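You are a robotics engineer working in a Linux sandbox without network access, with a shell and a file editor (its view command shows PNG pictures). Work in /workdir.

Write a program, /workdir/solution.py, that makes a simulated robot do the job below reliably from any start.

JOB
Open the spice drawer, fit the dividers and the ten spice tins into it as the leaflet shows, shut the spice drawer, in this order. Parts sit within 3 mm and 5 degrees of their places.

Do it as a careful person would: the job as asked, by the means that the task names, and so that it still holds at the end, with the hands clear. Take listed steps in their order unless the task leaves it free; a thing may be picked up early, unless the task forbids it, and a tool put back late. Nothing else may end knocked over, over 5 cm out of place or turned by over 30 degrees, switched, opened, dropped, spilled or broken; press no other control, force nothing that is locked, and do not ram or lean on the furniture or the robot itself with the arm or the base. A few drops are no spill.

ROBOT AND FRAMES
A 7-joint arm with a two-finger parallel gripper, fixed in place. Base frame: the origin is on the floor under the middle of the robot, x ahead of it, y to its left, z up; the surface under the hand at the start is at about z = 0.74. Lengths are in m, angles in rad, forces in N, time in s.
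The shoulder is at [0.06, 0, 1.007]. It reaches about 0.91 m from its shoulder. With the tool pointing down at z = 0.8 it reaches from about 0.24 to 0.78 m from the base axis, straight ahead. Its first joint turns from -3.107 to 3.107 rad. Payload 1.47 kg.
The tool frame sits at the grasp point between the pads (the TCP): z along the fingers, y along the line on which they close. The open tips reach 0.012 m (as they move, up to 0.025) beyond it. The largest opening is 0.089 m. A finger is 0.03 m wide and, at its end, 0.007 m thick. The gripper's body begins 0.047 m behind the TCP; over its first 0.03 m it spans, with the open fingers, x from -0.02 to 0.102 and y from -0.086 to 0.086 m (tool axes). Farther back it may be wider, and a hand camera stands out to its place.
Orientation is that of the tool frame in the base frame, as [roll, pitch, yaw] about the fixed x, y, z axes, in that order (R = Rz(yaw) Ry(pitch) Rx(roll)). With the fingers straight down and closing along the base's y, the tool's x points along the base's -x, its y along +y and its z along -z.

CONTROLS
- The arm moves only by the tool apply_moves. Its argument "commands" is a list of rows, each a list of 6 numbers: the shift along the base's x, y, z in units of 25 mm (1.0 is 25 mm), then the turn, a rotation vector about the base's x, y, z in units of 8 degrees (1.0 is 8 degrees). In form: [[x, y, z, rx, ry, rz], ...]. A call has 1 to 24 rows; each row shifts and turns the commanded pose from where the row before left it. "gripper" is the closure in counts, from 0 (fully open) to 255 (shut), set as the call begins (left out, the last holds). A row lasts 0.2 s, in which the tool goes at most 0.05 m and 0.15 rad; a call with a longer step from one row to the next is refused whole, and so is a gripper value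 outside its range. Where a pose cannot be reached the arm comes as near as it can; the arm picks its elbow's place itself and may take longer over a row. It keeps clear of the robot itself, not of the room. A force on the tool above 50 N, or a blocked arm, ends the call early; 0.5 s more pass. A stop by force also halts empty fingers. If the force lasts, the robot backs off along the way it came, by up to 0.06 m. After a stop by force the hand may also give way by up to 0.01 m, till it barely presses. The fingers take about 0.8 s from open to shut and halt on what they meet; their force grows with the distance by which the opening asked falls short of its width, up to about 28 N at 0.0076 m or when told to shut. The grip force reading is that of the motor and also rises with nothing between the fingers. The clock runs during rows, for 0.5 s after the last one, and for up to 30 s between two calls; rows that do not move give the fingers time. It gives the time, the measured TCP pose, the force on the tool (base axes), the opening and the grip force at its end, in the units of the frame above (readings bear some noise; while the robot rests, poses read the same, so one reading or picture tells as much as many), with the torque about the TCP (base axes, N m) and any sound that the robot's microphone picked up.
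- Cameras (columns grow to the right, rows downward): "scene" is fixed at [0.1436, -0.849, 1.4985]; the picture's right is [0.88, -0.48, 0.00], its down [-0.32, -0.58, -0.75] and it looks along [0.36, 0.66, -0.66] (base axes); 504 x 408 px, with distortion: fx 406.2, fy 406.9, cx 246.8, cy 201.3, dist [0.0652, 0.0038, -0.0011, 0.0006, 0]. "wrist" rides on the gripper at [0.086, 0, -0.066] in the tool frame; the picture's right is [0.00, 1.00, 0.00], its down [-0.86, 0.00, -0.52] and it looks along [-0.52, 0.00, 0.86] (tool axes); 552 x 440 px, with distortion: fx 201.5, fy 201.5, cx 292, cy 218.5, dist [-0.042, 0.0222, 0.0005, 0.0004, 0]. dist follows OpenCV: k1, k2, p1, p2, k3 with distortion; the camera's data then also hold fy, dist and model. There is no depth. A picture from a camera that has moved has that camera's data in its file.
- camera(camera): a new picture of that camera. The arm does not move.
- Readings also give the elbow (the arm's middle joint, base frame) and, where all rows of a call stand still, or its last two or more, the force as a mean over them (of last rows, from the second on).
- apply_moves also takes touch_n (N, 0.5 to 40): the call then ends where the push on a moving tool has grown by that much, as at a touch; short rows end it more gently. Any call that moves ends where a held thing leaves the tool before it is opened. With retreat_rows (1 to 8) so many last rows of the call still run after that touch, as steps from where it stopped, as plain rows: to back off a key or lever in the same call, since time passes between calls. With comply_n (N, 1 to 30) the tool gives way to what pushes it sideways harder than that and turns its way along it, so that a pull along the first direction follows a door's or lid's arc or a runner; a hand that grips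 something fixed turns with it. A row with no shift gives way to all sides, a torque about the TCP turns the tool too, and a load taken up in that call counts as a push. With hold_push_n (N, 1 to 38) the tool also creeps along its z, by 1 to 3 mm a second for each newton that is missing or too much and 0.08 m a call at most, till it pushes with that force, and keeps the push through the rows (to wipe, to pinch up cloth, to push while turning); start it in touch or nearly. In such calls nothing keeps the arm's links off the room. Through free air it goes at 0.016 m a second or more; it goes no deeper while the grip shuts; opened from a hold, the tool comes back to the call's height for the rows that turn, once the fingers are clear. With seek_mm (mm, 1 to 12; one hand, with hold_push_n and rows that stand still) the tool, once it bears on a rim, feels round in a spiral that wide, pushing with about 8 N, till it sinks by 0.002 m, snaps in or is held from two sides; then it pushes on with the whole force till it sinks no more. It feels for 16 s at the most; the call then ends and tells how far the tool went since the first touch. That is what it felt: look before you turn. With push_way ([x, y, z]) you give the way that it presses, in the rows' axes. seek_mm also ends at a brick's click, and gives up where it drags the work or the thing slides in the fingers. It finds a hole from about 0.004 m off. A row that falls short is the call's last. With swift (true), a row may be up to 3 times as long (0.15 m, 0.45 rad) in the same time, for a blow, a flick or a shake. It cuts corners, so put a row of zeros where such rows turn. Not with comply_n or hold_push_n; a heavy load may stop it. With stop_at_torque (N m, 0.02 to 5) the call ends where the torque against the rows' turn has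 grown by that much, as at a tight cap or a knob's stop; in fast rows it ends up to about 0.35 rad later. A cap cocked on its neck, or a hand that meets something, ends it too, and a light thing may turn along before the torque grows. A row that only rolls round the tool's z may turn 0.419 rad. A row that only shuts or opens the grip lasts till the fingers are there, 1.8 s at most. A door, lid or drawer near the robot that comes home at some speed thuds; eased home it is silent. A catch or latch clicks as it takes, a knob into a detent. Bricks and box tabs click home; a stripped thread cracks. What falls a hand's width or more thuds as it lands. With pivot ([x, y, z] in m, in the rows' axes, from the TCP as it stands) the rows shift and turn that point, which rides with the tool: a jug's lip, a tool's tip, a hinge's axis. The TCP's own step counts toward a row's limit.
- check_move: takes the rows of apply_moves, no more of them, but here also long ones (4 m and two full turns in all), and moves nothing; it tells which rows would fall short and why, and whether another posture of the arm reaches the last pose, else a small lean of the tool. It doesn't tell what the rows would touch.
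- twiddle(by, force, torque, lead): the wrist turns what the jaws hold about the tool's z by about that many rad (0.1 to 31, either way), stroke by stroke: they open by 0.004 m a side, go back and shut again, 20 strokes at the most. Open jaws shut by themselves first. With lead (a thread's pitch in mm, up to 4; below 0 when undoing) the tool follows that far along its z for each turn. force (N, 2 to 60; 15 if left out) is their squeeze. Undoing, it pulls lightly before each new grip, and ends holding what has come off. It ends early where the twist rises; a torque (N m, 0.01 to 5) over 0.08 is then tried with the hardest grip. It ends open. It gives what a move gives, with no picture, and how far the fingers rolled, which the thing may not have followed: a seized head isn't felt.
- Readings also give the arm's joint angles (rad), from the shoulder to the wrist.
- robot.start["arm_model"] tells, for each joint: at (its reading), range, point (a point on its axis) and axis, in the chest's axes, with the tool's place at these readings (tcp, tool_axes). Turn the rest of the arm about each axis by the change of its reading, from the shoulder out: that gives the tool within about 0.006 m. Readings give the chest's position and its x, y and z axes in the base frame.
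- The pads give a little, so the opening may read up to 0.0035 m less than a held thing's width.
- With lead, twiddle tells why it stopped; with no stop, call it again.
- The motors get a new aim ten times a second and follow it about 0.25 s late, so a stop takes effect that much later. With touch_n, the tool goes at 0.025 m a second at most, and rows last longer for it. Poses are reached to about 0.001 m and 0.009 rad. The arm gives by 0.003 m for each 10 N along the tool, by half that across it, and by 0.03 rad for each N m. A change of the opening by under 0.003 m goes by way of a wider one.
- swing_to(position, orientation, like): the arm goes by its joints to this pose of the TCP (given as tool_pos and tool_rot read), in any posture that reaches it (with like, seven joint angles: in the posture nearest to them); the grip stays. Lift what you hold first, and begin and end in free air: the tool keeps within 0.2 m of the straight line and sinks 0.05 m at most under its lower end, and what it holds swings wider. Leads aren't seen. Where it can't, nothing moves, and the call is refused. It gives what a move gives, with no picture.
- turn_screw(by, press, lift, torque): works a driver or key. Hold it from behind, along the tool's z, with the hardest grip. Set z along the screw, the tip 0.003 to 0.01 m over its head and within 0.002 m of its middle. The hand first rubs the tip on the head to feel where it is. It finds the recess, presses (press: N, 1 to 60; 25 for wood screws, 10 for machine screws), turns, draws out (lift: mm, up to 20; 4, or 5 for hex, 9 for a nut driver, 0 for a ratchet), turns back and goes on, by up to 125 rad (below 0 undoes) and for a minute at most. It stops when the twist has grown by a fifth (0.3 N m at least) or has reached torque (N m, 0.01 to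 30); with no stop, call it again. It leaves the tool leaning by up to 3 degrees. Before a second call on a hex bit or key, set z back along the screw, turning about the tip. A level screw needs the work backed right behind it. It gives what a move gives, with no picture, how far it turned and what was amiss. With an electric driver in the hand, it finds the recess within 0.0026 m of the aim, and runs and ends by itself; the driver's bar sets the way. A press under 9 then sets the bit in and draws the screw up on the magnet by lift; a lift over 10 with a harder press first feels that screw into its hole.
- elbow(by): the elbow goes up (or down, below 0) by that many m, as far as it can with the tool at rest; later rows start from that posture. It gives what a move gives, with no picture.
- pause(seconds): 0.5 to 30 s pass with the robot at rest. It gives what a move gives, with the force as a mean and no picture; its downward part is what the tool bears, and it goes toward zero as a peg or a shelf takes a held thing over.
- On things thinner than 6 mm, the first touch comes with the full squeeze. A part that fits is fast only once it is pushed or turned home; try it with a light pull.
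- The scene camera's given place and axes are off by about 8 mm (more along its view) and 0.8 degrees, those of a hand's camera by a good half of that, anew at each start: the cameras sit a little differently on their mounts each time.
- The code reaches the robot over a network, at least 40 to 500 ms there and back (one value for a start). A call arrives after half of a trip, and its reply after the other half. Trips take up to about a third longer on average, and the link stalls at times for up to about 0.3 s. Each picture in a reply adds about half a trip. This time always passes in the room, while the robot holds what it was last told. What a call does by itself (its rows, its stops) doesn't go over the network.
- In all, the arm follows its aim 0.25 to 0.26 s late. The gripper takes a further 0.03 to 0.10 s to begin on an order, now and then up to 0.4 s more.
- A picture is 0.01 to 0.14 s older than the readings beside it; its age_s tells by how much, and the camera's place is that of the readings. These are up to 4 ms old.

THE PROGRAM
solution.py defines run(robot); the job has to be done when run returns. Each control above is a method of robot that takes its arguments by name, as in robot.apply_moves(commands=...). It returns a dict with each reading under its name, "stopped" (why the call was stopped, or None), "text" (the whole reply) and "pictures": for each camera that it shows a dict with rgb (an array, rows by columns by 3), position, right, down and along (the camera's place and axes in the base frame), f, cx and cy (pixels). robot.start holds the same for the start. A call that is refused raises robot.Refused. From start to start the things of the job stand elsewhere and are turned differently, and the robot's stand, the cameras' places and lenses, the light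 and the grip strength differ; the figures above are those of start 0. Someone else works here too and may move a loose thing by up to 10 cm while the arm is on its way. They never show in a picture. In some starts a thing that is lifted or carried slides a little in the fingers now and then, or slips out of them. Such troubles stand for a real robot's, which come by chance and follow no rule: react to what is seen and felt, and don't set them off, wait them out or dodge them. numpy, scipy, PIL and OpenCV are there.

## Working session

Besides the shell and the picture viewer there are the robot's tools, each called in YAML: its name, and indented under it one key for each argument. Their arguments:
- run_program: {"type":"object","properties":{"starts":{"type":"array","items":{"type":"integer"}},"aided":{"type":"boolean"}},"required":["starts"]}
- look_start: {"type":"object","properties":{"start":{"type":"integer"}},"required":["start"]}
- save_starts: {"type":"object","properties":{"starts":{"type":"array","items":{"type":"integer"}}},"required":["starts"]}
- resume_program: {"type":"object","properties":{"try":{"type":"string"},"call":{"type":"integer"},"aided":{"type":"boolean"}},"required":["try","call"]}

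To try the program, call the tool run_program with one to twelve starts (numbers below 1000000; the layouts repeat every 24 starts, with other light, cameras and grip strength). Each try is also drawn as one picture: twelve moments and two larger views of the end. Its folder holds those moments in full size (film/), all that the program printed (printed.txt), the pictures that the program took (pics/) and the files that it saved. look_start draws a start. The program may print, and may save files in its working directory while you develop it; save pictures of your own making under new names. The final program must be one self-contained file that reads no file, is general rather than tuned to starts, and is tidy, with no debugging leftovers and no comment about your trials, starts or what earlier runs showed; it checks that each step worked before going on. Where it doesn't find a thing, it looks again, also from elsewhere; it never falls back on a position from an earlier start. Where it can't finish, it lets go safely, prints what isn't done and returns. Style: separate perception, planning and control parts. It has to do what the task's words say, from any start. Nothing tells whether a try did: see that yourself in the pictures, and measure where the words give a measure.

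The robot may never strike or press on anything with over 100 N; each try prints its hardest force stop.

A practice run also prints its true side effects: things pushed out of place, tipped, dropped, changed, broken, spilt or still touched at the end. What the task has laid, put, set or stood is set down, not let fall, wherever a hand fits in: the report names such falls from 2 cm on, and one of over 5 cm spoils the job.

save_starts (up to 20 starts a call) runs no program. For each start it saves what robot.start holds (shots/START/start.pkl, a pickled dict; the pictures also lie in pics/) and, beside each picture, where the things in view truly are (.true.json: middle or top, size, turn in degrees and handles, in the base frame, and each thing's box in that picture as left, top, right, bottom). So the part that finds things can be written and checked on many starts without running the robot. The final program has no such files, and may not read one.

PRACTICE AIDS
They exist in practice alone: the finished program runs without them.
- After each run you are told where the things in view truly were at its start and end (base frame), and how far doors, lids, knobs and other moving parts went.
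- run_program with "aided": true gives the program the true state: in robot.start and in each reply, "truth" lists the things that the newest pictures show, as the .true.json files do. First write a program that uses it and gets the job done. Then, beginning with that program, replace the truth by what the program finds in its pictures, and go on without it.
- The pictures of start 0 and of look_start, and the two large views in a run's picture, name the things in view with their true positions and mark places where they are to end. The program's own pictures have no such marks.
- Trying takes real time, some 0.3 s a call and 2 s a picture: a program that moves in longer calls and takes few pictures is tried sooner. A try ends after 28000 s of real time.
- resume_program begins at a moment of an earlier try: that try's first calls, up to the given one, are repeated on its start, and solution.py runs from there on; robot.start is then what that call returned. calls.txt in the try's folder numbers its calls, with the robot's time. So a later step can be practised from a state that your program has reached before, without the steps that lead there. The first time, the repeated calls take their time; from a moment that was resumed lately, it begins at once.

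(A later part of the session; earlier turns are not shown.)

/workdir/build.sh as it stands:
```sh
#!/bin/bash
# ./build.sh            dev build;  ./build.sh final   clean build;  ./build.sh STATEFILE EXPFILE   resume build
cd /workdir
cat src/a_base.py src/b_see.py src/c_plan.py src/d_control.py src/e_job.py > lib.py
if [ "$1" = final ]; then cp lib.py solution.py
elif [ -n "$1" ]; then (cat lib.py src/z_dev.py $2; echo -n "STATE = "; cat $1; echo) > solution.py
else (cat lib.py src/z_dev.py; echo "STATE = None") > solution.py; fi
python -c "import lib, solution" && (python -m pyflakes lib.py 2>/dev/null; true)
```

```bash
cd /workdir; sed -n 38,75p runs/018_start150/dev.txt | cut -c1-330; sed -n 525,545p runs/013_start1/dev.txt | cut -c1-250
```

```text
  > find_tins [paprika,basil,salt,sumac] [.,.,.] #23
    = locate_tins curry err[-0.6 -0.8  0. ] salt err[ 0.3 -0.8  0. ] poppy seed err[-1.  -0.1  0. ] basil err[-0.2 -0.3  0. ] paprika err[-0.5 -0.6  0. ] mint err[-0.5 -1.6  0. ] turmeric err[-0.7 -1.1  0. ] pepper err[-0.3 -1.4  0. ] sumac err[-1.2 -0.8  0. ] cinnamon err[-1.  0.  0.] (2.3s)
> make_way  #23
  = plan_rack_place P[ 52.2 706.6   0. ]y59.9 (0.1s)
  = tins_to_move ['sumac', 'salt', 'cinnamon'] (0.3s)
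  > park_tin sumac #23
    > take_tin sumac . #23
      #24 t86 to [233.8 330.2 859.2] err [-1.1  0.   0.9] [0.2 0.1 0. ] F[0.7, -0.2, 0.9] T[0.0, -0.02, 0.02] w63.9 q3 -0.07 q7 0.01 
      > spot_tin sumac 0.1500 #24
        = locate_tins sumac err[-26.8 -11.3   0. ] (0.3s)
      < spot_tin True
      #26 t88 to [256.2 338.7 859.2] err [ 1.8 -0.3  0.2] [0.3 0.1 0.2] F[-0.7, 0.7, -0.5] T[0.01, -0.02, -0.02] w63.9 q3 -0.09 q7 -0.00 
      > spot_tin sumac 0.1500 #26
        = locate_tins sumac err[-0.1 -0.6  0. ] (0.3s)
      < spot_tin True
      #28 t90 to [311.9 360.4 859.2] err [0.4 0.3 0.2] [ 0.1 -0.   0.1] F[0.1, 0.0, 0.9] T[0.04, -0.03, 0.0] w63.9 q3 -0.12 q7 0.12 
      > spot_tin sumac 0.1500 #28
        = locate_tins sumac err[-1.1 -0.9  0. ] (0.3s)
      < spot_tin True
      > take P[310.9 360.1 799.2]y47.5 0.0460 0.0640 #29
        #30 t92 to [310.9 360.1 829.2] err [-1.6  0.2  0.8] [ 0.2 -0.1  0.1] F[0.5, 0.6, 0.4] T[0.01, 0.02, -0.02] w63.9 q3 -0.11 q7 0.12 
        #31 t94 to [310.9 360.1 799.2] err [-0.6  0.7 -0.1] [ 0.2 -0.1  0.1] F[-0.4, -0.1, 0.7] T[0.04, 0.01, 0.02] w63.9 q3 -0.10 q7 0.10 
      < take True
    < take_tin P[-0.3  1.  29.4]y-180.0
    > lay_tin_aside sumac P[-0.3  1.  29.4]y-180.0 #32
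      = plan_parking P[449.1 224.1 799.4]y37.3 lean [ 0.2 -0.1  0. ] axis [ -0.   0. 100.] (0.2s)
      #33 t100 to [449.1 224.1 834.4] err [1.2 1.7 1.3] [-0.  -0.2 -0.1] F[-0.4, -0.7, -0.7] T[-0.01, -0.03, -0.03] w45.3 q3 -0.40 q7 -0.19 sumac tin in tool [ 0.5  0.2 29.7] tilt 0 
      > set_tin_down sumac P[449.1 224.1 799.4]y37.3 P[-0.3  1.  29.4]y-180.0 0.7400 #33
        #34 t102 to [449.1 224.1 803.4] err [ 0.5 -1.   1.7] [-0.1 -0.2 -0.1] F[0.0, -0.9, -0.6] T[-0.02, 0.01, 0.01] w45.3 q3 -0.38 q7 -0.23 sumac tin in tool [ 1.5  0.1 30.1] tilt 0 
        #35 t103 to [449.1 224.1 792.4] err [1.  0.5 7.1] [-0.  -0.1 -0.1] F[0.2, -0.4, -0.3] T[-0.02, -0.01, 0.03] w45.3 q3 -0.37 q7 -0.23 sumac tin in tool [ 0.8  0.2 29.5] tilt 0 STOP row 4: the force on the tool changed by
        #37 t106 to [449.4 224.  815.5] err [ 0.4  0.4 -0.2] [ 0.1 -0.2 -0.1] F[0.7, 0.2, -0.4] T[0.02, 0.02, -0.03] w50.1 q3 -0.38 q7 -0.21 
        #38 t107 to [449.5 224.1 859.5] err [ 0.5 -0.6 -0.5] [ 0.1 -0.1 -0.1] F[-1.2, -0.4, 1.0] T[0.01, 0.01, -0.02] w50.1 q3 -0.39 q7 -0.16 
      < set_tin_down True
  > park_tin salt #38
    > take_tin salt . #38
      #39 t109 to [459.3 296.2 870.7] err [ 2.  -0.2 -1.9] [-0.2  0.1  0.2] F[0.44, 0.58, -0.08] T[0.03, 0.02, -0.01] w64.2 q3 -0.32 q7 -0.07 
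      > spot_tin salt 0.1500 #39
        = locate_tins salt err[-0.3 -1.4  0. ] (0.4s)
      #336 t685 to [542.4 209.1 908.9] err [ -16.7 -269.2   -0.7] [-0.1 -0.3  2.1] F[-0.02, -0.24, -0.06] T[-0.02, -0.02, -0.02] w56.1 q3 -0.01 q7 -0.17 
    > look_round . #336
      #337 t689 to [ 523.6 -110.1  932. ] err [-0.   0.1  0.2] [ 0.1  0.  -0.4] F[0.06, 0.2, 0.08] T[-0.02, 0.01, 0.02] w88.9 q3 -0.10 q7 1.38 
      #339 t693 to [575.3 -66.5 932. ] err [ 0.3 -0.1 -0.4] [ 0.1  0.3 -0.3] F[0.09, 0.17, -0.26] T[0.0, -0.01, 0.02] w88.9 q3 0.03 q7 0.01 
      #341 t696 to [536.4 -11.3 932. ] err [ 0.7 -0.  -0.1] [-0.2  0.3 -0.2] F[-0.13, -0.2, 0.06] T[-0.03, 0.02, -0.05] w88.9 q3 0.15 q7 -1.36 
    < look_round [.,.,.]
    > find_tins [paprika,basil,salt,sumac] [.,.,.] #342
      = locate_tins basil err[-0.5 -0.5  0. ] curry err[-0.6  0.3  0. ] turmeric err[-0.5 -0.2  0. ] salt err[  48.7 -536.3    0. ] poppy seed err[-1.6 -1.3  0. ] cinnamon err[-0.2 -0.1  0. ] sumac err[-0.5 -0.1  0. ] (1.8s)
      #343 t702 to [ 466.1   20.4 1000. ] err [1.1 0.3 0. ] [ 0.2  0.1 -0. ] F[-0.04, -0.17, -0.29] T[0.03, 0.01, -0.04] w88.9 q3 0.22 q7 0.00 
      #345 t705 to [ 496.5 -299.6 1000. ] err [-0.1  1.1  0.2] [ 0.1 -0.1  0.3] F[0.35, -0.43, 0.33] T[-0.03, -0.01, 0.02] w88.9 q3 -0.12 q7 0.02 
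      #347 t707 to [ 616.5 -279.5 1000. ] err [-0.1  0.5  0. ] [0.1 0.1 0. ] F[0.01, 0.03, 0.16] T[-0.01, 0.0, -0.03] w88.9 q3 -0.12 q7 1.07 
      = locate_tins mint err[ 0.1 -0.2  0. ] salt err[-0.7  0.3  0. ] basil err[-0.5 -0.5  0. ] poppy seed err[-1.   0.2  0. ] curry err[-0.6  0.2  0. ] turmeric err[-0.5 -0.2  0. ] pepper err[-0.6  0.9  0. ] sumac err[-0.5 -0.1  0. ] cinnamon err[-0
      > look_round . #348
        #349 t713 to [ 496.8 -274.4  940. ] err [-0.3 -0.1  0.4] [-0.  -0.1 -0.1] F[0.8, 0.5, 0.3] T[-0.02, 0.02, 0.01] w88.9 q3 -0.21 q7 1.36 
        #351 t717 to [ 559.9 -250.3  940. ] err [ 0.2 -0.  -0.5] [ 0.   0.2 -0.1] F[-0.2, 0.09, 0.11] T[0.02, -0.01, -0.04] w88.9 q3 -0.04 q7 -0.01 
        #353 t720 to [ 541.4 -185.3  940. ] err [-0.3 -0.6 -0. ] [-0.2  0.  -0.1] F[0.33, 0.06, -0.2] T[-0.01, -0.03, 0.0] w88.9 q3 0.13 q7 -1.36 
      < look_round [.,.,.]
      = locate_tins mint err[-0.1 -0.2  0. ] curry err[-0.4  0.4  0. ] salt err[-0.7  0.3  0. ] poppy seed err[-1.3 -0.   0. ] basil err[-0.2 -0.3  0. ] turmeric err[-0.4 -0.3  0. ] pepper err[-0.7  1.1  0. ] cinnamon err[-0.3  0.1  0. ] sumac err[-0
      #355 t730 to [ 455.8  380.4 1000. ] err [-0.2 -0.2  1.1] [-0.1  0.1  0.1] F[0.01, 0.31, -0.49] T[0.02, -0.01, 0.01] w88.9 q3 0.72 q7 0.91 
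      = locate_tins mint err[-0.1 -0.2  0. ] curry err[-0.4  0.4  0. ] salt err[-0.5  0.   0. ] poppy seed err[-1.3 -0.   0. ] basil err[-0.2 -0.3  0. ] turmeric err[-0.4 -0.3  0. ] pepper err[-0.7  1.1  0. ] cinnamon err[-0.3  0.1  0. ] sumac err[-0
      #357 t739 to [ 436.3 -119.7  950. ] err [-0.8  0.1  0.4] [ 0.3 -0.1  0.2] F[0.6, -0.8, 0.0] T[0.0, 0.01, -0.01] w88.9 q3 0.15 q7 1.22 
```

```bash
cd /workdir; cp -r src src_019; ./build.sh none.txt exp/dropdiv.py
```

```text
(no output)
```

run_program:
  starts: [148,154,155,156,157,158,159,160]
  aided: true

```text
start 148: the program ran to its end; ended at 1178 s after 489 calls; force stops 0; side effects: none; picture: runs/019_start148/film.png
truly, at the start (base frame, m): spice drawer middle [0.648, 0.08, 0.781], slid to 0.0 (shut 0.0, open 0.175); long divider middle [0.504, 0.445, 0.768], turned -14.0 degrees; short divider middle [0.494, 0.404, 0.768], turned -14.0 degrees; short divider middle [0.484, 0.363, 0.768], turned -14.0 degrees; short divider middle [0.474, 0.322, 0.768], turned -14.0 degrees; short divider middle [0.464, 0.281, 0.768], turned -14.0 degrees; paprika tin middle [0.507, 0.055, 0.77], turned -153.0 degrees; basil tin middle [0.582, -0.431, 0.77], turned -122.0 degrees; salt tin middle [0.438, 0.162, 0.77], turned -159.0 degrees; sumac tin middle [0.407, -0.266, 0.77], turned -25.0 degrees; curry tin middle [0.501, -0.372, 0.77], turned -171.0 degrees; poppy seed tin middle [0.581, -0.355, 0.77], turned 178.0 degrees; turmeric tin middle [0.351, 0.04, 0.77], turned 177.0 degrees; pepper tin middle [0.573, -0.143, 0.77], turned 81.0 degrees; mint tin middle [0.66, -0.299, 0.77], turned 97.0 degrees; cinnamon tin middle [0.443, -0.178, 0.77], turned 75.0 degrees
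truly, at the end (base frame, m): spice drawer middle [0.482, 0.08, 0.781], slid to 0.1662 (shut 0.0, open 0.175); long divider middle [0.515, 0.08, 0.782], turned -90.0 degrees; short divider middle [0.514, 0.176, 0.782], turned 0.0 degrees; short divider middle [0.515, 0.112, 0.782], turned 0.0 degrees; short divider middle [0.514, 0.048, 0.782], turned -180.0 degrees; short divider middle [0.514, -0.016, 0.782], turned -180.0 degrees; paprika tin middle [0.518, -0.19, 0.77], turned -167.0 degrees; basil tin middle [0.582, -0.431, 0.77], turned -122.0 degrees; salt tin middle [0.347, 0.261, 0.77], turned -140.0 degrees; sumac tin middle [0.407, -0.266, 0.77], turned -25.0 degrees; curry tin middle [0.501, -0.372, 0.77], turned -171.0 degrees; poppy seed tin middle [0.581, -0.355, 0.77], turned 178.0 degrees; turmeric tin middle [0.367, -0.129, 0.77], turned 147.0 degrees; pepper tin middle [0.573, -0.143, 0.77], turned 81.0 degrees; mint tin middle [0.66, -0.299, 0.77], turned 97.0 degrees; cinnamon tin middle [0.443, -0.178, 0.77], turned 75.0 degrees
truly, parts that move: spice drawer slides from 0 (shut) to 175 (open) mm: 0 at the start, 0 to 175 on the way, 166.2 at the end
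Done: look over the table
Done: clear the drawer's way
Done: open the drawer
Done: fit the dividers
Done: fit the tins
Done: shut the drawer
Done: put the rack back
calls 489

start 154: the program ran to its end; ended at 1135 s after 457 calls; force stops 0; side effects: none; picture: runs/019_start154/film.png
truly, at the start (base frame, m): spice drawer middle [0.648, -0.07, 0.781], slid to 0.0 (shut 0.0, open 0.175); long divider middle [0.478, 0.285, 0.768], turned -21.0 degrees; short divider middle [0.463, 0.246, 0.768], turned -21.0 degrees; short divider middle [0.448, 0.207, 0.768], turned -21.0 degrees; short divider middle [0.433, 0.167, 0.768], turned -21.0 degrees; short divider middle [0.418, 0.128, 0.768], turned -21.0 degrees; paprika tin middle [0.372, -0.308, 0.77], turned 19.0 degrees; basil tin middle [0.58, -0.324, 0.77], turned 114.0 degrees; salt tin middle [0.394, 0.001, 0.77], turned -158.0 degrees; sumac tin middle [0.365, -0.514, 0.77], turned 98.0 degrees; curry tin middle [0.618, -0.467, 0.77], turned 116.0 degrees; poppy seed tin middle [0.446, -0.093, 0.77], turned 171.0 degrees; turmeric tin middle [0.448, -0.181, 0.77], turned 48.0 degrees; pepper tin middle [0.49, -0.556, 0.77], turned 176.0 degrees; mint tin middle [0.687, -0.357, 0.77], turned 89.0 degrees; cinnamon tin middle [0.425, -0.388, 0.77], turned -99.0 degrees
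truly, at the end (base frame, m): spice drawer middle [0.477, -0.07, 0.781], slid to 0.1713 (shut 0.0, open 0.175); long divider middle [0.51, -0.07, 0.782], turned -90.0 degrees; short divider middle [0.509, 0.026, 0.782], turned -180.0 degrees; short divider middle [0.51, -0.166, 0.782], turned 0.0 degrees; short divider middle [0.509, -0.102, 0.782], turned 0.0 degrees; short divider middle [0.509, -0.038, 0.782], turned 0.0 degrees; paprika tin middle [0.372, -0.308, 0.77], turned 19.0 degrees; basil tin middle [0.58, -0.324, 0.77], turned 114.0 degrees; salt tin middle [0.536, 0.17, 0.77], turned -138.0 degrees; sumac tin middle [0.365, -0.514, 0.77], turned 98.0 degrees; curry tin middle [0.538, -0.471, 0.77], turned 81.0 degrees; poppy seed tin middle [0.336, -0.239, 0.77], turned 144.0 degrees; turmeric tin middle [0.446, -0.311, 0.77], turned 35.0 degrees; pepper tin middle [0.49, -0.556, 0.77], turned 176.0 degrees; mint tin middle [0.568, -0.404, 0.77], turned 119.0 degrees; cinnamon tin middle [0.425, -0.388, 0.77], turned -99.0 degrees
truly, parts that move: spice drawer slides from 0 (shut) to 175 (open) mm: 0 at the start, 0 to 175 on the way, 171.3 at the end
Done: look over the table
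Done: clear the drawer's way
Done: open the drawer
Done: fit the dividers
Done: fit the tins
Done: shut the drawer
Done: put the rack back
calls 457

start 155: the program ran to its end; ended at 1707 s after 588 calls; force stops 0; side effects: none; picture: runs/019_start155/film.png
truly, at the start (base frame, m): spice drawer middle [0.698, 0.03, 0.781], slid to 0.0 (shut 0.0, open 0.175); long divider middle [0.572, 0.476, 0.768], turned -8.0 degrees; short divider middle [0.566, 0.434, 0.768], turned -8.0 degrees; short divider middle [0.56, 0.393, 0.768], turned -8.0 degrees; short divider middle [0.555, 0.351, 0.768], turned -8.0 degrees; short divider middle [0.549, 0.31, 0.768], turned -8.0 degrees; paprika tin middle [0.491, -0.379, 0.77], turned 157.0 degrees; basil tin middle [0.657, -0.209, 0.77], turned 67.0 degrees; salt tin middle [0.559, -0.104, 0.77], turned -48.0 degrees; sumac tin middle [0.466, 0.049, 0.77], turned -142.0 degrees; curry tin middle [0.626, -0.285, 0.77], turned -61.0 degrees; poppy seed tin middle [0.842, -0.263, 0.77], turned 13.0 degrees; turmeric tin middle [0.585, -0.475, 0.77], turned -46.0 degrees; pepper tin middle [0.665, -0.395, 0.77], turned -28.0 degrees; mint tin middle [0.431, -0.175, 0.77], turned 64.0 degrees; cinnamon tin middle [0.507, -0.182, 0.77], turned -82.0 degrees
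truly, at the end (base frame, m): spice drawer middle [0.524, 0.03, 0.781], slid to 0.1736 (shut 0.0, open 0.175); long divider middle [0.557, 0.03, 0.782], turned -90.0 degrees; short divider middle [0.557, 0.126, 0.782], turned 0.0 degrees; short divider middle [0.557, 0.062, 0.782], turned -180.0 degrees; short divider middle [0.544, 0.247, 0.743], turned -13.0 degrees; short divider middle [0.557, -0.001, 0.782], turned 0.0 degrees; paprika tin middle [0.491, -0.379, 0.77], turned 157.0 degrees; basil tin middle [0.657, -0.209, 0.77], turned 67.0 degrees; salt tin middle [0.576, -0.228, 0.77], turned -128.0 degrees; sumac tin middle [0.385, 0.201, 0.77], turned -117.0 degrees; curry tin middle [0.626, -0.285, 0.77], turned -61.0 degrees; poppy seed tin middle [0.557, -0.309, 0.77], turned 14.0 degrees; turmeric tin middle [0.585, -0.475, 0.77], turned -46.0 degrees; pepper tin middle [0.618, -0.381, 0.77], turned -29.0 degrees; mint tin middle [0.431, -0.175, 0.77], turned 64.0 degrees; cinnamon tin middle [0.506, -0.209, 0.77], turned -85.0 degrees
truly, parts that move: spice drawer slides from 0 (shut) to 175 (open) mm: 0 at the start, 0 to 175 on the way, 173.6 at the end
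Done: look over the table
Done: clear the drawer's way
Done: open the drawer
FAILED (4,) dev time limit
Stopped: dev time limit. Not done: fit the dividers; fit the tins; shut the drawer; put the rack back
calls 588

start 156: the program ran to its end; ended at 1515 s after 593 calls; force stops 0; side effects: none; picture: runs/019_start156/film.png
truly, at the start (base frame, m): spice drawer middle [0.648, 0.08, 0.781], slid to 0.0 (shut 0.0, open 0.175); long divider middle [0.509, 0.495, 0.768], turned 9.0 degrees; short divider middle [0.516, 0.454, 0.768], turned 9.0 degrees; short divider middle [0.523, 0.412, 0.768], turned 9.0 degrees; short divider middle [0.529, 0.371, 0.768], turned 9.0 degrees; short divider middle [0.536, 0.329, 0.768], turned 9.0 degrees; paprika tin middle [0.379, -0.284, 0.77], turned -63.0 degrees; basil tin middle [0.435, -0.44, 0.77], turned -34.0 degrees; salt tin middle [0.409, -0.023, 0.77], turned 68.0 degrees; sumac tin middle [0.521, 0.017, 0.77], turned 91.0 degrees; curry tin middle [0.498, 0.16, 0.77], turned -156.0 degrees; poppy seed tin middle [0.585, -0.159, 0.77], turned 148.0 degrees; turmeric tin middle [0.502, -0.122, 0.77], turned 120.0 degrees; pepper tin middle [0.632, -0.335, 0.77], turned -49.0 degrees; mint tin middle [0.372, -0.131, 0.77], turned -136.0 degrees; cinnamon tin middle [0.406, -0.363, 0.77], turned 93.0 degrees
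truly, at the end (base frame, m): spice drawer middle [0.473, 0.08, 0.781], slid to 0.175 (shut 0.0, open 0.175); long divider middle [0.506, 0.081, 0.782], turned 90.0 degrees; short divider middle [0.506, 0.177, 0.782], turned 0.0 degrees; short divider middle [0.489, 0.301, 0.743], turned -28.0 degrees; short divider middle [0.506, 0.049, 0.782], turned 0.0 degrees; short divider middle [0.506, 0.113, 0.782], turned 0.0 degrees; paprika tin middle [0.379, -0.284, 0.77], turned -63.0 degrees; basil tin middle [0.435, -0.44, 0.77], turned -34.0 degrees; salt tin middle [0.437, -0.17, 0.77], turned 48.0 degrees; sumac tin middle [0.655, -0.18, 0.77], turned 14.0 degrees; curry tin middle [0.367, 0.272, 0.77], turned -164.0 degrees; poppy seed tin middle [0.585, -0.159, 0.77], turned 148.0 degrees; turmeric tin middle [0.517, -0.189, 0.77], turned -173.0 degrees; pepper tin middle [0.632, -0.335, 0.77], turned -49.0 degrees; mint tin middle [0.372, -0.131, 0.77], turned -136.0 degrees; cinnamon tin middle [0.406, -0.363, 0.77], turned 93.0 degrees
truly, parts that move: spice drawer slides from 0 (shut) to 175 (open) mm: 0 at the start, 0 to 175 on the way, 175 at the end
Done: look over the table
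Done: clear the drawer's way
Done: open the drawer
FAILED (4,) dev time limit
Stopped: dev time limit. Not done: fit the dividers; fit the tins; shut the drawer; put the rack back
calls 593

start 157: the program ran to its end; ended at 2094 s after 715 calls; force stops 0; side effects: none; picture: runs/019_start157/film.png
truly, at the start (base frame, m): spice drawer middle [0.598, 0.13, 0.781], slid to 0.0 (shut 0.0, open 0.175); long divider middle [0.456, 0.521, 0.768], turned -3.0 degrees; short divider middle [0.455, 0.479, 0.768], turned -3.0 degrees; short divider middle [0.453, 0.437, 0.768], turned -3.0 degrees; short divider middle [0.451, 0.395, 0.768], turned -3.0 degrees; short divider middle [0.449, 0.353, 0.768], turned -3.0 degrees; paprika tin middle [0.32, -0.045, 0.77], turned -49.0 degrees; basil tin middle [0.475, -0.059, 0.77], turned 167.0 degrees; salt tin middle [0.286, -0.133, 0.77], turned 57.0 degrees; sumac tin middle [0.465, 0.178, 0.77], turned -160.0 degrees; curry tin middle [0.352, 0.229, 0.77], turned 170.0 degrees; poppy seed tin middle [0.554, -0.239, 0.77], turned -102.0 degrees; turmeric tin middle [0.351, -0.247, 0.77], turned -41.0 degrees; pepper tin middle [0.401, -0.466, 0.77], turned -111.0 degrees; mint tin middle [0.41, -0.381, 0.77], turned 166.0 degrees; cinnamon tin middle [0.374, 0.152, 0.77], turned 85.0 degrees
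truly, at the end (base frame, m): spice drawer middle [0.423, 0.13, 0.781], slid to 0.1745 (shut 0.0, open 0.175); long divider middle [0.456, 0.13, 0.782], turned 90.0 degrees; short divider middle [0.456, 0.226, 0.782], turned 0.0 degrees; short divider middle [0.456, 0.098, 0.782], turned 0.0 degrees; short divider middle [0.456, 0.162, 0.782], turned 0.0 degrees; short divider middle [0.433, 0.334, 0.766], turned -8.0 degrees; paprika tin middle [0.32, -0.045, 0.77], turned -49.0 degrees; basil tin middle [0.479, -0.109, 0.77], turned 160.0 degrees; salt tin middle [0.286, -0.133, 0.77], turned 57.0 degrees; sumac tin middle [0.566, 0.39, 0.77], turned 132.0 degrees; curry tin middle [0.337, 0.36, 0.77], turned -175.0 degrees; poppy seed tin middle [0.554, -0.239, 0.77], turned -102.0 degrees; turmeric tin middle [0.351, -0.247, 0.77], turned -41.0 degrees; pepper tin middle [0.401, -0.466, 0.77], turned -111.0 degrees; mint tin middle [0.41, -0.381, 0.77], turned 166.0 degrees; cinnamon tin middle [0.287, 0.301, 0.77], turned 82.0 degrees
truly, parts that move: spice drawer slides from 0 (shut) to 175 (open) mm: 0 at the start, 0 to 175 on the way, 174.5 at the end
Done: look over the table
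Done: clear the drawer's way
Done: open the drawer
FAILED (4,) dev time limit
Stopped: dev time limit. Not done: fit the dividers; fit the tins; shut the drawer; put the rack back
calls 715

start 158: the program ran to its end; ended at 1023 s after 451 calls; force stops 0; side effects: none; picture: runs/019_start158/film.png
truly, at the start (base frame, m): spice drawer middle [0.472, 0.444, 0.781], slid to 0.0 (shut 0.0, open 0.175); long divider middle [0.038, 0.665, 0.768], turned 38.0 degrees; short divider middle [0.064, 0.632, 0.768], turned 38.0 degrees; short divider middle [0.09, 0.599, 0.768], turned 38.0 degrees; short divider middle [0.116, 0.566, 0.768], turned 38.0 degrees; short divider middle [0.142, 0.533, 0.768], turned 38.0 degrees; paprika tin middle [0.317, 0.351, 0.77], turned 163.0 degrees; basil tin middle [0.541, 0.235, 0.77], turned -82.0 degrees; salt tin middle [0.47, 0.15, 0.77], turned 3.0 degrees; sumac tin middle [0.582, 0.14, 0.77], turned -84.0 degrees; curry tin middle [0.664, 0.276, 0.77], turned 47.0 degrees; poppy seed tin middle [0.625, 0.211, 0.77], turned -64.0 degrees; turmeric tin middle [0.787, 0.211, 0.77], turned 91.0 degrees; pepper tin middle [0.375, 0.244, 0.77], turned -65.0 degrees; mint tin middle [0.548, 0.006, 0.77], turned 124.0 degrees; cinnamon tin middle [0.37, 0.136, 0.77], turned -77.0 degrees
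truly, at the end (base frame, m): spice drawer middle [0.353, 0.325, 0.781], slid to 0.1688 (shut 0.0, open 0.175); long divider middle [0.376, 0.348, 0.782], turned -45.0 degrees; short divider middle [0.354, 0.37, 0.782], turned 45.0 degrees; short divider middle [0.309, 0.415, 0.782], turned 45.0 degrees; short divider middle [0.444, 0.28, 0.782], turned 45.0 degrees; short divider middle [0.398, 0.325, 0.782], turned 45.0 degrees; paprika tin middle [0.139, 0.379, 0.77], turned -173.0 degrees; basil tin middle [0.657, 0.132, 0.77], turned -96.0 degrees; salt tin middle [0.507, 0.139, 0.77], turned -14.0 degrees; sumac tin middle [0.582, 0.14, 0.77], turned -84.0 degrees; curry tin middle [0.664, 0.276, 0.77], turned 47.0 degrees; poppy seed tin middle [0.625, 0.211, 0.77], turned -64.0 degrees; turmeric tin middle [0.704, 0.194, 0.77], turned 92.0 degrees; pepper tin middle [0.458, 0.076, 0.77], turned -107.0 degrees; mint tin middle [0.548, 0.006, 0.77], turned 124.0 degrees; cinnamon tin middle [0.388, 0.104, 0.77], turned -83.0 degrees
truly, parts that move: spice drawer slides from 0 (shut) to 175 (open) mm: 0 at the start, 0 to 175 on the way, 168.8 at the end
Done: look over the table
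Done: clear the drawer's way
Done: open the drawer
Done: fit the dividers
Done: fit the tins
Done: shut the drawer
Done: put the rack back
calls 451

start 159: the program ran to its end; ended at 1880 s after 628 calls; force stops 0; side effects: none; picture: runs/019_start159/film.png
truly, at the start (base frame, m): spice drawer middle [0.648, -0.02, 0.781], slid to 0.0 (shut 0.0, open 0.175); long divider middle [0.502, 0.394, 0.768], turned -13.0 degrees; short divider middle [0.493, 0.354, 0.768], turned -13.0 degrees; short divider middle [0.483, 0.313, 0.768], turned -13.0 degrees; short divider middle [0.474, 0.272, 0.768], turned -13.0 degrees; short divider middle [0.464, 0.231, 0.768], turned -13.0 degrees; paprika tin middle [0.459, -0.353, 0.77], turned -104.0 degrees; basil tin middle [0.497, -0.005, 0.77], turned -7.0 degrees; salt tin middle [0.506, -0.183, 0.77], turned 117.0 degrees; sumac tin middle [0.387, -0.066, 0.77], turned 84.0 degrees; curry tin middle [0.728, -0.266, 0.77], turned 169.0 degrees; poppy seed tin middle [0.572, -0.287, 0.77], turned -72.0 degrees; turmeric tin middle [0.651, -0.362, 0.77], turned -51.0 degrees; pepper tin middle [0.582, -0.555, 0.77], turned 128.0 degrees; mint tin middle [0.545, -0.419, 0.77], turned -76.0 degrees; cinnamon tin middle [0.364, -0.219, 0.77], turned -155.0 degrees
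truly, at the end (base frame, m): spice drawer middle [0.479, -0.02, 0.781], slid to 0.1687 (shut 0.0, open 0.175); long divider middle [0.512, -0.02, 0.782], turned -90.0 degrees; short divider middle [0.512, 0.012, 0.782], turned 0.0 degrees; short divider middle [0.481, 0.194, 0.743], turned -11.0 degrees; short divider middle [0.512, -0.052, 0.782], turned -180.0 degrees; short divider middle [0.512, 0.076, 0.782], turned 0.0 degrees; paprika tin middle [0.459, -0.353, 0.77], turned -104.0 degrees; basil tin middle [0.368, 0.17, 0.77], turned 74.0 degrees; salt tin middle [0.496, -0.26, 0.77], turned -146.0 degrees; sumac tin middle [0.418, -0.27, 0.77], turned 65.0 degrees; curry tin middle [0.666, -0.28, 0.77], turned 174.0 degrees; poppy seed tin middle [0.572, -0.287, 0.77], turned -72.0 degrees; turmeric tin middle [0.651, -0.362, 0.77], turned -51.0 degrees; pepper tin middle [0.517, -0.49, 0.77], turned 98.0 degrees; mint tin middle [0.545, -0.419, 0.77], turned -76.0 degrees; cinnamon tin middle [0.364, -0.219, 0.77], turned -155.0 degrees
truly, parts that move: spice drawer slides from 0 (shut) to 175 (open) mm: 0 at the start, 0 to 175 on the way, 168.7 at the end
Done: look over the table
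Done: clear the drawer's way
Done: open the drawer
FAILED (4,) dev time limit
Stopped: dev time limit. Not done: fit the dividers; fit the tins; shut the drawer; put the rack back
calls 628

start 160: the program ran to its end; ended at 1079 s after 497 calls; force stops 0; side effects: none; picture: runs/019_start160/film.png
truly, at the start (base frame, m): spice drawer middle [0.698, 0.03, 0.781], slid to 0.0 (shut 0.0, open 0.175); long divider middle [0.542, 0.444, 0.768], turned 7.0 degrees; short divider middle [0.547, 0.402, 0.768], turned 7.0 degrees; short divider middle [0.552, 0.36, 0.768], turned 7.0 degrees; short divider middle [0.557, 0.319, 0.768], turned 7.0 degrees; short divider middle [0.562, 0.277, 0.768], turned 7.0 degrees; paprika tin middle [0.569, -0.06, 0.77], turned 93.0 degrees; basil tin middle [0.567, -0.31, 0.77], turned -159.0 degrees; salt tin middle [0.471, -0.078, 0.77], turned 113.0 degrees; sumac tin middle [0.62, -0.438, 0.77], turned -51.0 degrees; curry tin middle [0.411, 0.006, 0.77], turned 88.0 degrees; poppy seed tin middle [0.417, -0.159, 0.77], turned -162.0 degrees; turmeric tin middle [0.475, -0.37, 0.77], turned -55.0 degrees; pepper tin middle [0.648, -0.296, 0.77], turned -16.0 degrees; mint tin middle [0.829, -0.389, 0.77], turned -127.0 degrees; cinnamon tin middle [0.388, -0.347, 0.77], turned -63.0 degrees
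truly, at the end (base frame, m): spice drawer middle [0.529, 0.03, 0.781], slid to 0.1688 (shut 0.0, open 0.175); long divider middle [0.562, 0.03, 0.782], turned -90.0 degrees; short divider middle [0.562, 0.126, 0.782], turned -180.0 degrees; short divider middle [0.562, 0.063, 0.782], turned 0.0 degrees; short divider middle [0.562, -0.002, 0.782], turned -180.0 degrees; short divider middle [0.562, -0.066, 0.782], turned -180.0 degrees; paprika tin middle [0.568, -0.21, 0.77], turned 77.0 degrees; basil tin middle [0.567, -0.31, 0.77], turned -159.0 degrees; salt tin middle [0.475, -0.211, 0.77], turned 98.0 degrees; sumac tin middle [0.586, -0.419, 0.77], turned -52.0 degrees; curry tin middle [0.387, 0.2, 0.77], turned 118.0 degrees; poppy seed tin middle [0.417, -0.159, 0.77], turned -162.0 degrees; turmeric tin middle [0.475, -0.37, 0.77], turned -55.0 degrees; pepper tin middle [0.648, -0.296, 0.77], turned -16.0 degrees; mint tin middle [0.687, -0.232, 0.77], turned -38.0 degrees; cinnamon tin middle [0.388, -0.347, 0.77], turned -63.0 degrees
truly, parts that move: spice drawer slides from 0 (shut) to 175 (open) mm: 0 at the start, 0 to 175 on the way, 168.8 at the end
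Done: look over the table
Done: clear the drawer's way
Done: open the drawer
Done: fit the dividers
Done: fit the tins
Done: shut the drawer
Done: put the rack back
calls 497
```

```bash
cd /workdir; cat dig.py; for s in 155 156 157 159; do echo == $s; awk '/> fit_divider 4/{p=1} p' runs/019_start$s/dev.txt | grep -v "^ *#" | grep "locate_fallen\|plan_\|DROP\|drag_rack\|shift_f\|grip_fallen\|FAILED\|free_div\|turn_up\|stand_div" | cut -c1-190 | head -40; done
```

```text
import sys,re,os
keep=('DROP','locate_fallen','plan_grasp','plan_push','< grip_fallen','> turn_up','< turn_up','> stand_divider','< take_stray','< insert_divider','< press_home','FAILED','> fit_divider','< reach_in','> leave_slipped','> drag_rack','> take_racked','> fit_tin ')
for run in sys.argv[1:]:
    L=[l.strip() for l in open(f'runs/{run}/dev.txt') if any(k in l for k in keep)]
    print('=====',run,len(L))
    out=['']
    for l in L:
        l=re.sub(r'\s+',' ',l).replace('locate_fallen_divider','LFD').replace('locate_fallen_tin','LFT').replace('[ ','[')
        if l.startswith('> fit_divider'): out.append(l)
        elif l.startswith(('< insert_divider','< press_home','< reach_in','< turn_up','< grip_fallen','< take_stray','> leave_slipped','> take_racked')): out[-1]+=' |'+l.split()[1][:6]+('!' if 'False' in l else '')
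        else:
            l=re.sub(r' z-row \[[^\]]*\]','',l) if 'LFD' in l else l
            out.append(re.sub(r' \([\d.]+s\)','',l)[:175])
    a=int(os.environ.get('A',0)); print('\n'.join(out[a:a+int(os.environ.get('N',34))]))
== 155
      = plan_grasp None (3.7s)
      > free_divider SP[530.2 247.2 741.8]y7.7 #434
        > drag_rack P[556.5 424.1   0. ]y-8.3 #434
      = locate_fallen_divider True P[530.1 247.5 741.5]y8.2 z-row [   0. -100.   -0.] err[ 0.1 -0.5 -1.5] true [(8.0, 90, [0.74, 0.746])] (7.9s)
      = plan_grasp None (3.4s)
      > free_divider SP[530.1 247.5 741.5]y8.2 #463
        > shift_fallen . [.,.,.,.] #463
          = plan_push None None (4.5s)
      = locate_fallen_divider True P[530.4 247.6 741.5]y8.0 z-row [   0. -100.   -0.] err[ 0.4 -0.4 -1.5] true [(8.0, 90, [0.74, 0.746])] (7.6s)
      = plan_grasp None (3.0s)
      > free_divider SP[530.4 247.6 741.5]y8.0 #471
        > shift_fallen . [.,.,.,.] #471
          = plan_push None None (5.0s)
      = locate_fallen_divider True P[530.3 247.4 741.9]y8.1 z-row [   0. -100.   -0.] err[ 0.3 -0.6 -1.1] true [(8.0, 90, [0.74, 0.746])] (7.5s)
      = plan_grasp w40 o50 P[570.8 258.  766.7]y8.1 in part [ 41.6 -24.8   4.9] lean [-5.2 -0.7  0. ] cost 0.70 (3.6s)
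        > grip_fallen . . #481
        < grip_fallen P[-41.9   0.   24.7]y0.0
        > turn_up P[-41.9   0.   24.7]y0.0 0.1210 #489
DROP at [571.  258.  890.6] after 3
      = locate_fallen_divider True P[544.3 247.2 740.8]y167.4 z-row [ -0. 100.  -0.] err[ 0.3  0.2 -2.2] true [(-13.0, 90, [0.74, 0.746])] (9.4s)
      = plan_grasp None (3.4s)
      > free_divider SP[544.3 247.2 740.8]y167.4 #502
        > shift_fallen . [.,.,.,.] #502
          = plan_push None None (4.7s)
      = locate_fallen_divider True P[544.1 246.8 741.1]y167.7 z-row [ -0. 100.   0.] err[ 0.1 -0.2 -1.9] true [(-13.0, 90, [0.74, 0.746])] (10.1s)
      = plan_grasp None (3.6s)
      > free_divider SP[544.1 246.8 741.1]y167.7 #510
        > shift_fallen . [.,.,.,.] #510
          = plan_push None None (5.0s)
      = locate_fallen_divider True P[544. 247. 741.]y167.6 z-row [ -0. 100.  -0.] err[ 0. -0. -2.] true [(-13.0, 90, [0.74, 0.746])] (9.8s)
      = plan_grasp None (3.4s)
      > free_divider SP[544. 247. 741.]y167.6 #518
        > shift_fallen . [.,.,.,.] #518
          = plan_push None None (5.1s)
      = locate_fallen_divider True P[544.4 247.2 740.7]y167.6 z-row [ -0. 100.  -0.] err[ 0.4  0.2 -2.3] true [(-13.0, 90, [0.74, 0.746])] (10.2s)
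      = plan_grasp None (3.5s)
      > free_divider SP[544.4 247.2 740.7]y167.6 #528
        > shift_fallen . [.,.,.,.] #528
          = plan_push None None (5.1s)
      = locate_fallen_divider True P[544.3 247.2 742. ]y167.6 z-row [ -0. 100.   0.] err[ 0.3  0.2 -1. ] true [(-13.0, 90, [0.74, 0.746])] (8.0s)
== 156
      = plan_grasp None (4.0s)
      > free_divider SP[485.7 291.  752.7]y151.3 #450
        > drag_rack P[544.7 457.7   0. ]y9.3 #450
      = locate_fallen_divider True P[488.9 300.8 740.6]y151.7 z-row [  -0. -100.    0.] err[-0.1 -0.2 -2.4] true [(-28.0, 90, [0.74, 0.746])] (9.6s)
      = plan_grasp None (3.4s)
      > free_divider SP[488.9 300.8 740.6]y151.7 #487
        > shift_fallen . [.,.,.,.] #487
          = plan_push None None (4.5s)
      = locate_fallen_divider True P[489.1 300.9 741.3]y151.7 z-row [  -0. -100.   -0.] err[ 0.1 -0.1 -1.7] true [(-28.0, 90, [0.74, 0.746])] (9.2s)
      = plan_grasp None (2.9s)
      > free_divider SP[489.1 300.9 741.3]y151.7 #495
        > shift_fallen . [.,.,.,.] #495
          = plan_push None None (4.5s)
      = locate_fallen_divider True P[488.9 301.2 741.5]y151.9 z-row [  -0. -100.   -0.] err[-0.1  0.2 -1.5] true [(-28.0, 90, [0.74, 0.746])] (9.0s)
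      = plan_grasp None (3.7s)
      > free_divider SP[488.9 301.2 741.5]y151.9 #505
        > shift_fallen . [.,.,.,.] #505
          = plan_push None None (5.0s)
      = locate_fallen_divider True P[489.  301.  741.5]y151.8 z-row [  -0. -100.    0.] err[-0.   0.  -1.5] true [(-28.0, 90, [0.74, 0.746])] (9.3s)
      = plan_grasp None (3.8s)
      > free_divider SP[489.  301.  741.5]y151.8 #513
        > shift_fallen . [.,.,.,.] #513
          = plan_push None None (4.8s)
      = locate_fallen_divider True P[488.8 301.  740.9]y151.7 z-row [  -0. -100.    0.] err[-0.2 -0.  -2.1] true [(-28.0, 90, [0.74, 0.746])] (8.6s)
      = plan_grasp None (3.5s)
      > free_divider SP[488.8 301.  740.9]y151.7 #521
        > shift_fallen . [.,.,.,.] #521
          = plan_push None None (4.8s)
      = locate_fallen_divider True P[488.7 301.1 741.2]y151.9 z-row [  -0. -100.   -0.] err[-0.3  0.1 -1.8] true [(-28.0, 90, [0.74, 0.746])] (9.2s)
      = plan_grasp None (3.7s)
      > free_divider SP[488.7 301.1 741.2]y151.9 #531
        > shift_fallen . [.,.,.,.] #531
          = plan_push None None (5.0s)
      = locate_fallen_divider True P[488.8 301.1 740.9]y151.9 z-row [  -0. -100.    0.] err[-0.2  0.1 -2.1] true [(-28.0, 90, [0.74, 0.746])] (8.0s)
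      = plan_grasp None (3.2s)
      > free_divider SP[488.8 301.1 740.9]y151.9 #539
        > shift_fallen . [.,.,.,.] #539
          = plan_push None None (4.0s)
      = locate_fallen_divider True P[488.8 300.8 740.9]y152.3 z-row [  -0. -100.   -0.] err[-0.2 -0.2 -2.1] true [(-28.0, 90, [0.74, 0.746])] (7.8s)
      = plan_grasp None (3.2s)
== 157
DROP at [425.  355.3 905. ] after 3
      = locate_fallen_divider True P[436.1 338.2 768.7]y-2.7 z-row [ 2.9 93.9 34.2] err[1.1 0.2 1.7] true [(-3.0, 72, [0.758, 0.776])] (8.5s)
      = plan_grasp w40 o56 P[435.6 342.6 793.1]y-2.7 in part [ 0.  24.5  4.3] lean [-8.8 -1.2  0. ] cost 0.60 (3.5s)
        > grip_fallen . . #432
      = locate_fallen_divider True P[433.7 334.7 768.5]y-6.9 z-row [ 6.2 95.4 29.4] err[0.7 0.7 1.5] true [(-8.0, 75, [0.758, 0.776])] (8.6s)
      = plan_grasp w40 o50 P[423.1 340.9 792.3]y-6.9 in part [-9.8 24.7  2.5] lean [-10.8  -2.2   0. ] cost 0.52 (3.5s)
        > grip_fallen . . #449
      = locate_fallen_divider True P[434.2 334.7 768.9]y173.9 z-row [ -4.8 -94.6  32.1] err[1.2 0.7 1.9] true [(-8.0, 75, [0.758, 0.776])] (8.3s)
      = plan_grasp w40 o50 P[433.6 339.8 793.2]y-6.1 in part [  0.  -24.7   3. ] lean [-11.2  -1.5   0. ] cost 0.51 (3.4s)
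        > grip_fallen . . #463
      = locate_fallen_divider True P[433.9 335.  767.7]y173.4 z-row [ -6.7 -94.6  31.8] err[0.9 1.  0.7] true [(-8.0, 76, [0.758, 0.776])] (8.9s)
      = plan_grasp w40 o46 P[430.  340.5 791.8]y-6.6 in part [  2.9 -24.7   3. ] lean [-11.2  -2.5   0. ] cost 0.52 (3.8s)
        > grip_fallen . . #477
      = locate_fallen_divider True P[433.7 334.8 768.3]y173.5 z-row [ -6.  -94.6  32. ] err[0.7 0.8 1.3] true [(-8.0, 76, [0.758, 0.776])] (9.2s)
      = plan_grasp w40 o50 P[432.9 340.4 792.4]y-6.5 in part [  0.  -24.5   2.5] lean [-8.9 -2.4  0. ] cost 0.59 (3.8s)
        > grip_fallen . . #493
      = locate_fallen_divider True P[433.6 334.8 768.3]y173.5 z-row [ -5.4 -93.7  34.5] err[0.6 0.8 1.3] true [(-8.0, 76, [0.758, 0.776])] (8.3s)
      = plan_grasp w40 o50 P[433.1 341.7 792.1]y173.5 in part [  0.  -24.7   1.9] lean [-13.2  -1.5   0. ] cost 0.51 (3.6s)
        > grip_fallen . . #510
      = locate_fallen_divider True P[433.7 334.7 768.7]y-6.0 z-row [ 5.2 93.8 34.3] err[0.7 0.7 1.7] true [(-8.0, 76, [0.758, 0.776])] (7.5s)
      = plan_grasp w40 o46 P[433.  339.7 793.1]y-6.0 in part [ 0.  24.6  3.7] lean [-11.5  -1.7   0. ] cost 0.54 (3.1s)
        > grip_fallen . . #530
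      = locate_fallen_divider True P[434.  334.5 767.7]y-6.3 z-row [ 5.  97.3 22.5] err[1.  0.5 1.7] true [(-8.0, 80, [0.759, 0.773])] (9.0s)
      = plan_grasp w40 o50 P[434.3 341.3 791.6]y-6.8 in part [ 0.7 24.9 -1.2] lean [-13.    0.6   0. ] cost 0.36 (3.5s)
        > grip_fallen . . #544
      = locate_fallen_divider True P[433.9 334.9 767.7]y-6.6 z-row [ 5.5 96.8 24.3] err[0.9 0.9 1.7] true [(-8.0, 80, [0.759, 0.773])] (7.7s)
      = plan_grasp w40 o50 P[433.2 340.4 792. ]y173.4 in part [ 0.  24.9  0.7] lean [-12.5  -1.6   0. ] cost 0.35 (3.4s)
        > grip_fallen . . #558
      = locate_fallen_divider True P[434.1 334.7 768. ]y-6.6 z-row [ 5.1 97.3 22.7] err[1.1 0.7 2. ] true [(-8.0, 80, [0.759, 0.773])] (7.7s)
      = plan_grasp w40 o46 P[444.5 339.9 792.6]y-6.6 in part [11.  24.9 -0.7] lean [-13.4  -1.3   0. ] cost 0.37 (3.3s)
        > grip_fallen . . #573
      = locate_fallen_divider True P[434.2 334.7 767.6]y173.5 z-row [ -5.8 -96.7  24.6] err[1.2 0.7 1.6] true [(-8.0, 80, [0.759, 0.773])] (6.9s)
      = plan_grasp w40 o46 P[433.3 339.4 792. ]y-6.5 in part [  0.  -24.8   1.7] lean [-10.3  -2.1   0. ] cost 0.41 (3.0s)
        > grip_fallen . . #589
      = locate_fallen_divider True P[433.8 334.6 767.7]y173.6 z-row [ -4.8 -96.8  24.7] err[0.8 0.6 1.7] true [(-8.0, 80, [0.759, 0.773])] (7.8s)
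      = plan_grasp w40 o46 P[444.  338.5 792.6]y-6.4 in part [-10.8 -24.8   1.2] lean [-10.7  -1.6   0. ] cost 0.46 (3.3s)
        > grip_fallen . . #603
      = locate_fallen_divider True P[433.9 334.6 767.8]y173.3 z-row [ -5.  -96.7  25.1] err[0.9 0.6 1.8] true [(-8.0, 80, [0.759, 0.773])] (8.1s)
      = plan_grasp w40 o56 P[433.7 343.  791.3]y-6.7 in part [  0.  -24.9  -2.1] lean [-12.7  -1.4   0. ] cost 0.41 (3.3s)
        > grip_fallen . . #617
== 159
      = plan_grasp None (2.2s)
      > free_divider SP[481.4 194.3 742.8]y168.5 #495
        > drag_rack P[482.4 360.8   0. ]y-11.8 #495
      = locate_fallen_divider True P[481.2 193.5 741.6]y169.1 z-row [  -0. -100.    0.] err[ 0.2 -0.5 -1.4] true [(-11.0, 90, [0.74, 0.746])] (10.2s)
      = plan_grasp None (3.7s)
      > free_divider SP[481.2 193.5 741.6]y169.1 #512
        > shift_fallen . [.,.,.,.] #512
          = plan_push None None (5.4s)
      = locate_fallen_divider True P[481.5 193.5 741.4]y-10.6 z-row [  0. 100.  -0.] err[ 0.5 -0.5 -1.6] true [(-11.0, 90, [0.74, 0.746])] (8.4s)
      = plan_grasp None (4.0s)
      > free_divider SP[481.5 193.5 741.4]y-10.6 #522
        > shift_fallen . [.,.,.,.] #522
          = plan_push None None (5.3s)
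      = locate_fallen_divider True P[481.3 193.1 741.5]y169.1 z-row [  -0. -100.   -0.] err[ 0.3 -0.9 -1.5] true [(-11.0, 90, [0.74, 0.746])] (7.4s)
      = plan_grasp None (3.1s)
      > free_divider SP[481.3 193.1 741.5]y169.1 #530
        > shift_fallen . [.,.,.,.] #530
          = plan_push None None (4.7s)
      = locate_fallen_divider True P[480.8 193.3 741.5]y169.4 z-row [  -0. -100.    0.] err[-0.2 -0.7 -1.5] true [(-11.0, 90, [0.74, 0.746])] (9.2s)
      = plan_grasp None (3.9s)
      > free_divider SP[480.8 193.3 741.5]y169.4 #538
        > shift_fallen . [.,.,.,.] #538
          = plan_push None None (5.0s)
      = locate_fallen_divider True P[481.4 193.4 741.2]y169.3 z-row [  -0. -100.   -0.] err[ 0.4 -0.6 -1.8] true [(-11.0, 90, [0.74, 0.746])] (8.1s)
      = plan_grasp None (3.4s)
      > free_divider SP[481.4 193.4 741.2]y169.3 #548
        > shift_fallen . [.,.,.,.] #548
          = plan_push None None (5.2s)
      = locate_fallen_divider True P[481.1 193.6 741.7]y169.3 z-row [  -0. -100.    0.] err[ 0.1 -0.4 -1.3] true [(-11.0, 90, [0.74, 0.746])] (8.5s)
      = plan_grasp None (3.2s)
      > free_divider SP[481.1 193.6 741.7]y169.3 #556
        > shift_fallen . [.,.,.,.] #556
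          = plan_push None None (4.1s)
      = locate_fallen_divider True P[481.5 193.4 741.3]y169.3 z-row [  -0. -100.   -0.] err[ 0.5 -0.6 -1.7] true [(-11.0, 90, [0.74, 0.746])] (7.5s)
      = plan_grasp None (3.5s)
      > free_divider SP[481.5 193.4 741.3]y169.3 #566
        > shift_fallen . [.,.,.,.] #566
          = plan_push None None (4.9s)
      = locate_fallen_divider True P[481.3 193.4 741.4]y169.2 z-row [  -0. -100.   -0.] err[ 0.3 -0.6 -1.6] true [(-11.0, 90, [0.74, 0.746])] (7.5s)
      = plan_grasp None (3.5s)
```

```bash
cd /workdir; sed -n 20,60p src/a_base.py; cat fin.py | head -40; grep -L "DROP at" runs/01[2-8]*/dev.txt | wc -l; for f in $(grep -L "DROP at" runs/01[2-8]*/dev.txt); do awk -v f=$f '/> fit_divider/{d=1} /> fit_tin /{d=0} /> leave_slipped/{if(d){w=1; print f, prev}} /= locate_fallen_divider/{if(w){print "     ", $0; w=0}} /^ *#/{prev=$0}' $f; done | sed 's/  */ /g' | cut -c1-200
```

```text
# The cabinet's frame has its origin under the middle of the shut drawer's handle, x into the
# cabinet, y to the left and z as in the base frame.

TABLE_Z = 0.74
TABLE_X, TABLE_Y = (-0.265, 0.43), (-0.635, 0.63)
CABINET_X, CABINET_HALF, CABINET_TOP, BOARD = (0.040, 0.252), 0.2053, 0.854, 0.014
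HANDLE_Z, HANDLE_HALF, HANDLE_RADIUS = 0.798, 0.129, 0.007
PANEL_X, PANEL_HALF, PANEL_Z = (0.0424, 0.0579), 0.1897, (0.747, 0.838)
TRAY_X, TRAY_HALF, TRAY_FLOOR, TRAY_TOP = (0.063, 0.186), 0.1575, 0.762, 0.8085
BACK_WALL, SIDE_WALL = 0.008, 0.0095
TRAY_MIDDLE = sum(TRAY_X) / 2
TRAVEL = 0.175
GUIDE_PITCH = 0.0642
LONG_NOTCHES = [(k - 1.5) * GUIDE_PITCH for k in range(4)]
LEAFLET_FOOT, LEAFLET_Y, LEAFLET_LEAN, LEAFLET_HEIGHT = 0.165, (0.22, 0.65), 0.546, 0.31
PLAN_PITCH = 0.0234

LONG, SHORT, THICK, HIGH, NOTCH = 0.313, 0.121, 0.006, 0.040, 0.009
RACK_HALF, RACK_FLOOR, RACK_TOP, RACK_PITCH, RIB_PAIR = (0.055, 0.103), 0.748, 0.760, 0.042, 0.018
TIN_RADIUS, BODY_RADIUS, TIN_HEIGHT, LID_HEIGHT = 0.023, 0.0221, 0.060, 0.014

# Lid colours, as red, green and blue relative to the table's.
TIN_COLOURS = {
    "paprika": (0.85, 0.27, 0.27), "basil": (0.39, 0.65, 0.43), "salt": (1.11, 1.17, 1.25),
    "sumac": (0.51, 0.36, 0.80), "curry": (1.08, 0.96, 0.28), "poppy seed": (0.29, 0.47, 0.91),
    "turmeric": (1.08, 0.59, 0.30), "pepper": (0.28, 0.29, 0.33), "mint": (0.34, 0.73, 0.82),
    "cinnamon": (0.55, 0.40, 0.32),
}
GREY_TINS = ("salt", "pepper")

SHOULDER = np.array([0.06, 0.0, 1.007])
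UPPER_ARM, FOREARM, WRIST_OFFSET, WRIST_TO_TCP = 0.2977, 0.3512, 0.076, 0.2467
FULL_OPENING = 0.089
BODY_RIM = (0.042, 0.0, -0.047)     # where the gripper's body cuts off the wrist camera's sight

# ======================================================================================
# Geometry
# ======================================================================================

X, Y, Z = np.eye(3)

import sys,re,numpy as np
from lib import *
for f in sys.argv[1:]:
    L=[l for l in open(f+'/dev.txt') if l.startswith('FINAL')]
    if not L: continue
    D=Pose.upright(0,0); names=list(TIN_COLOURS); T=[];V=[];tilt=0
    for l in L[-15:]:
        m=re.match(r'FINAL (.*) \[(.*)\] (\S+) (\S+)',l); p=np.array(m[2].split(),float); tilt=max(tilt,float(m[3]))
        if 'tin' in m[1]: T.append(p-cell_place(D,names.index(m[1][:-4])).p*1e3)
        else: V.append(min((p-q.p*1e3 for q,_ in divider_places(D)),key=np.linalg.norm))
    # the mean of the dividers' x shows the error of the program's own drawer frame
    T,V=np.array(T),np.array(V); b=np.array([V[:,0].mean(),0,0])
    txt=open(f+'/dev.txt').read()
    print(f.rstrip('/')[5:],len(L),f'bias {b[0]:.1f} div max {np.linalg.norm(V,axis=1).max():.1f} tin max {np.linalg.norm(T,axis=1).max():.1f} (less bias {np.linalg.norm(T-b,axis=1).max():.1f}) tilt {tilt:.0f}','slips',txt.count('> leave_slipped'),'fit_tin',txt.count('> fit_tin '),'place_tin',txt.count('> place_tin'),'insert',txt.count('> insert_div'),'find_tin',txt.count('> find_tin '))
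36
runs/018_start150/dev.txt #134 t303 to [255.2 414.1 893. ] err [-6.7 7.3 26.1] [0. 0.2 0.6] F[-0.02, -0.14, -0.37] T[0.02, 0.03, 0.03] w16.1 q3 -0.01 q7 0.35 
 = locate_fallen_divider True P[245.6 498.7 808.4]y138.1 z-row [ 5.3 -99.1 -12.2] err[-0.4 -0.3 0.4] true [(138.0, 90, [0.802, 0.814])] (9.0s)
runs/018_start152/dev.txt #162 t402 to [515. 333.5 816.8] err [-0.4 -0.5 0.2] [-0.1 -0.1 0.1] F[0.07, 0.28, 0.37] T[-0.04, 0.0, 0.01] w15.7 q3 0.19 q7 0.73 
 = locate_fallen_divider True P[541.4 332.9 770.1]y-0.6 z-row [ 0. 0. 100.] err[ 0.4 -0.1 2.1] true [(-1.0, 0, [0.748, 0.788])] (9.6s)
```

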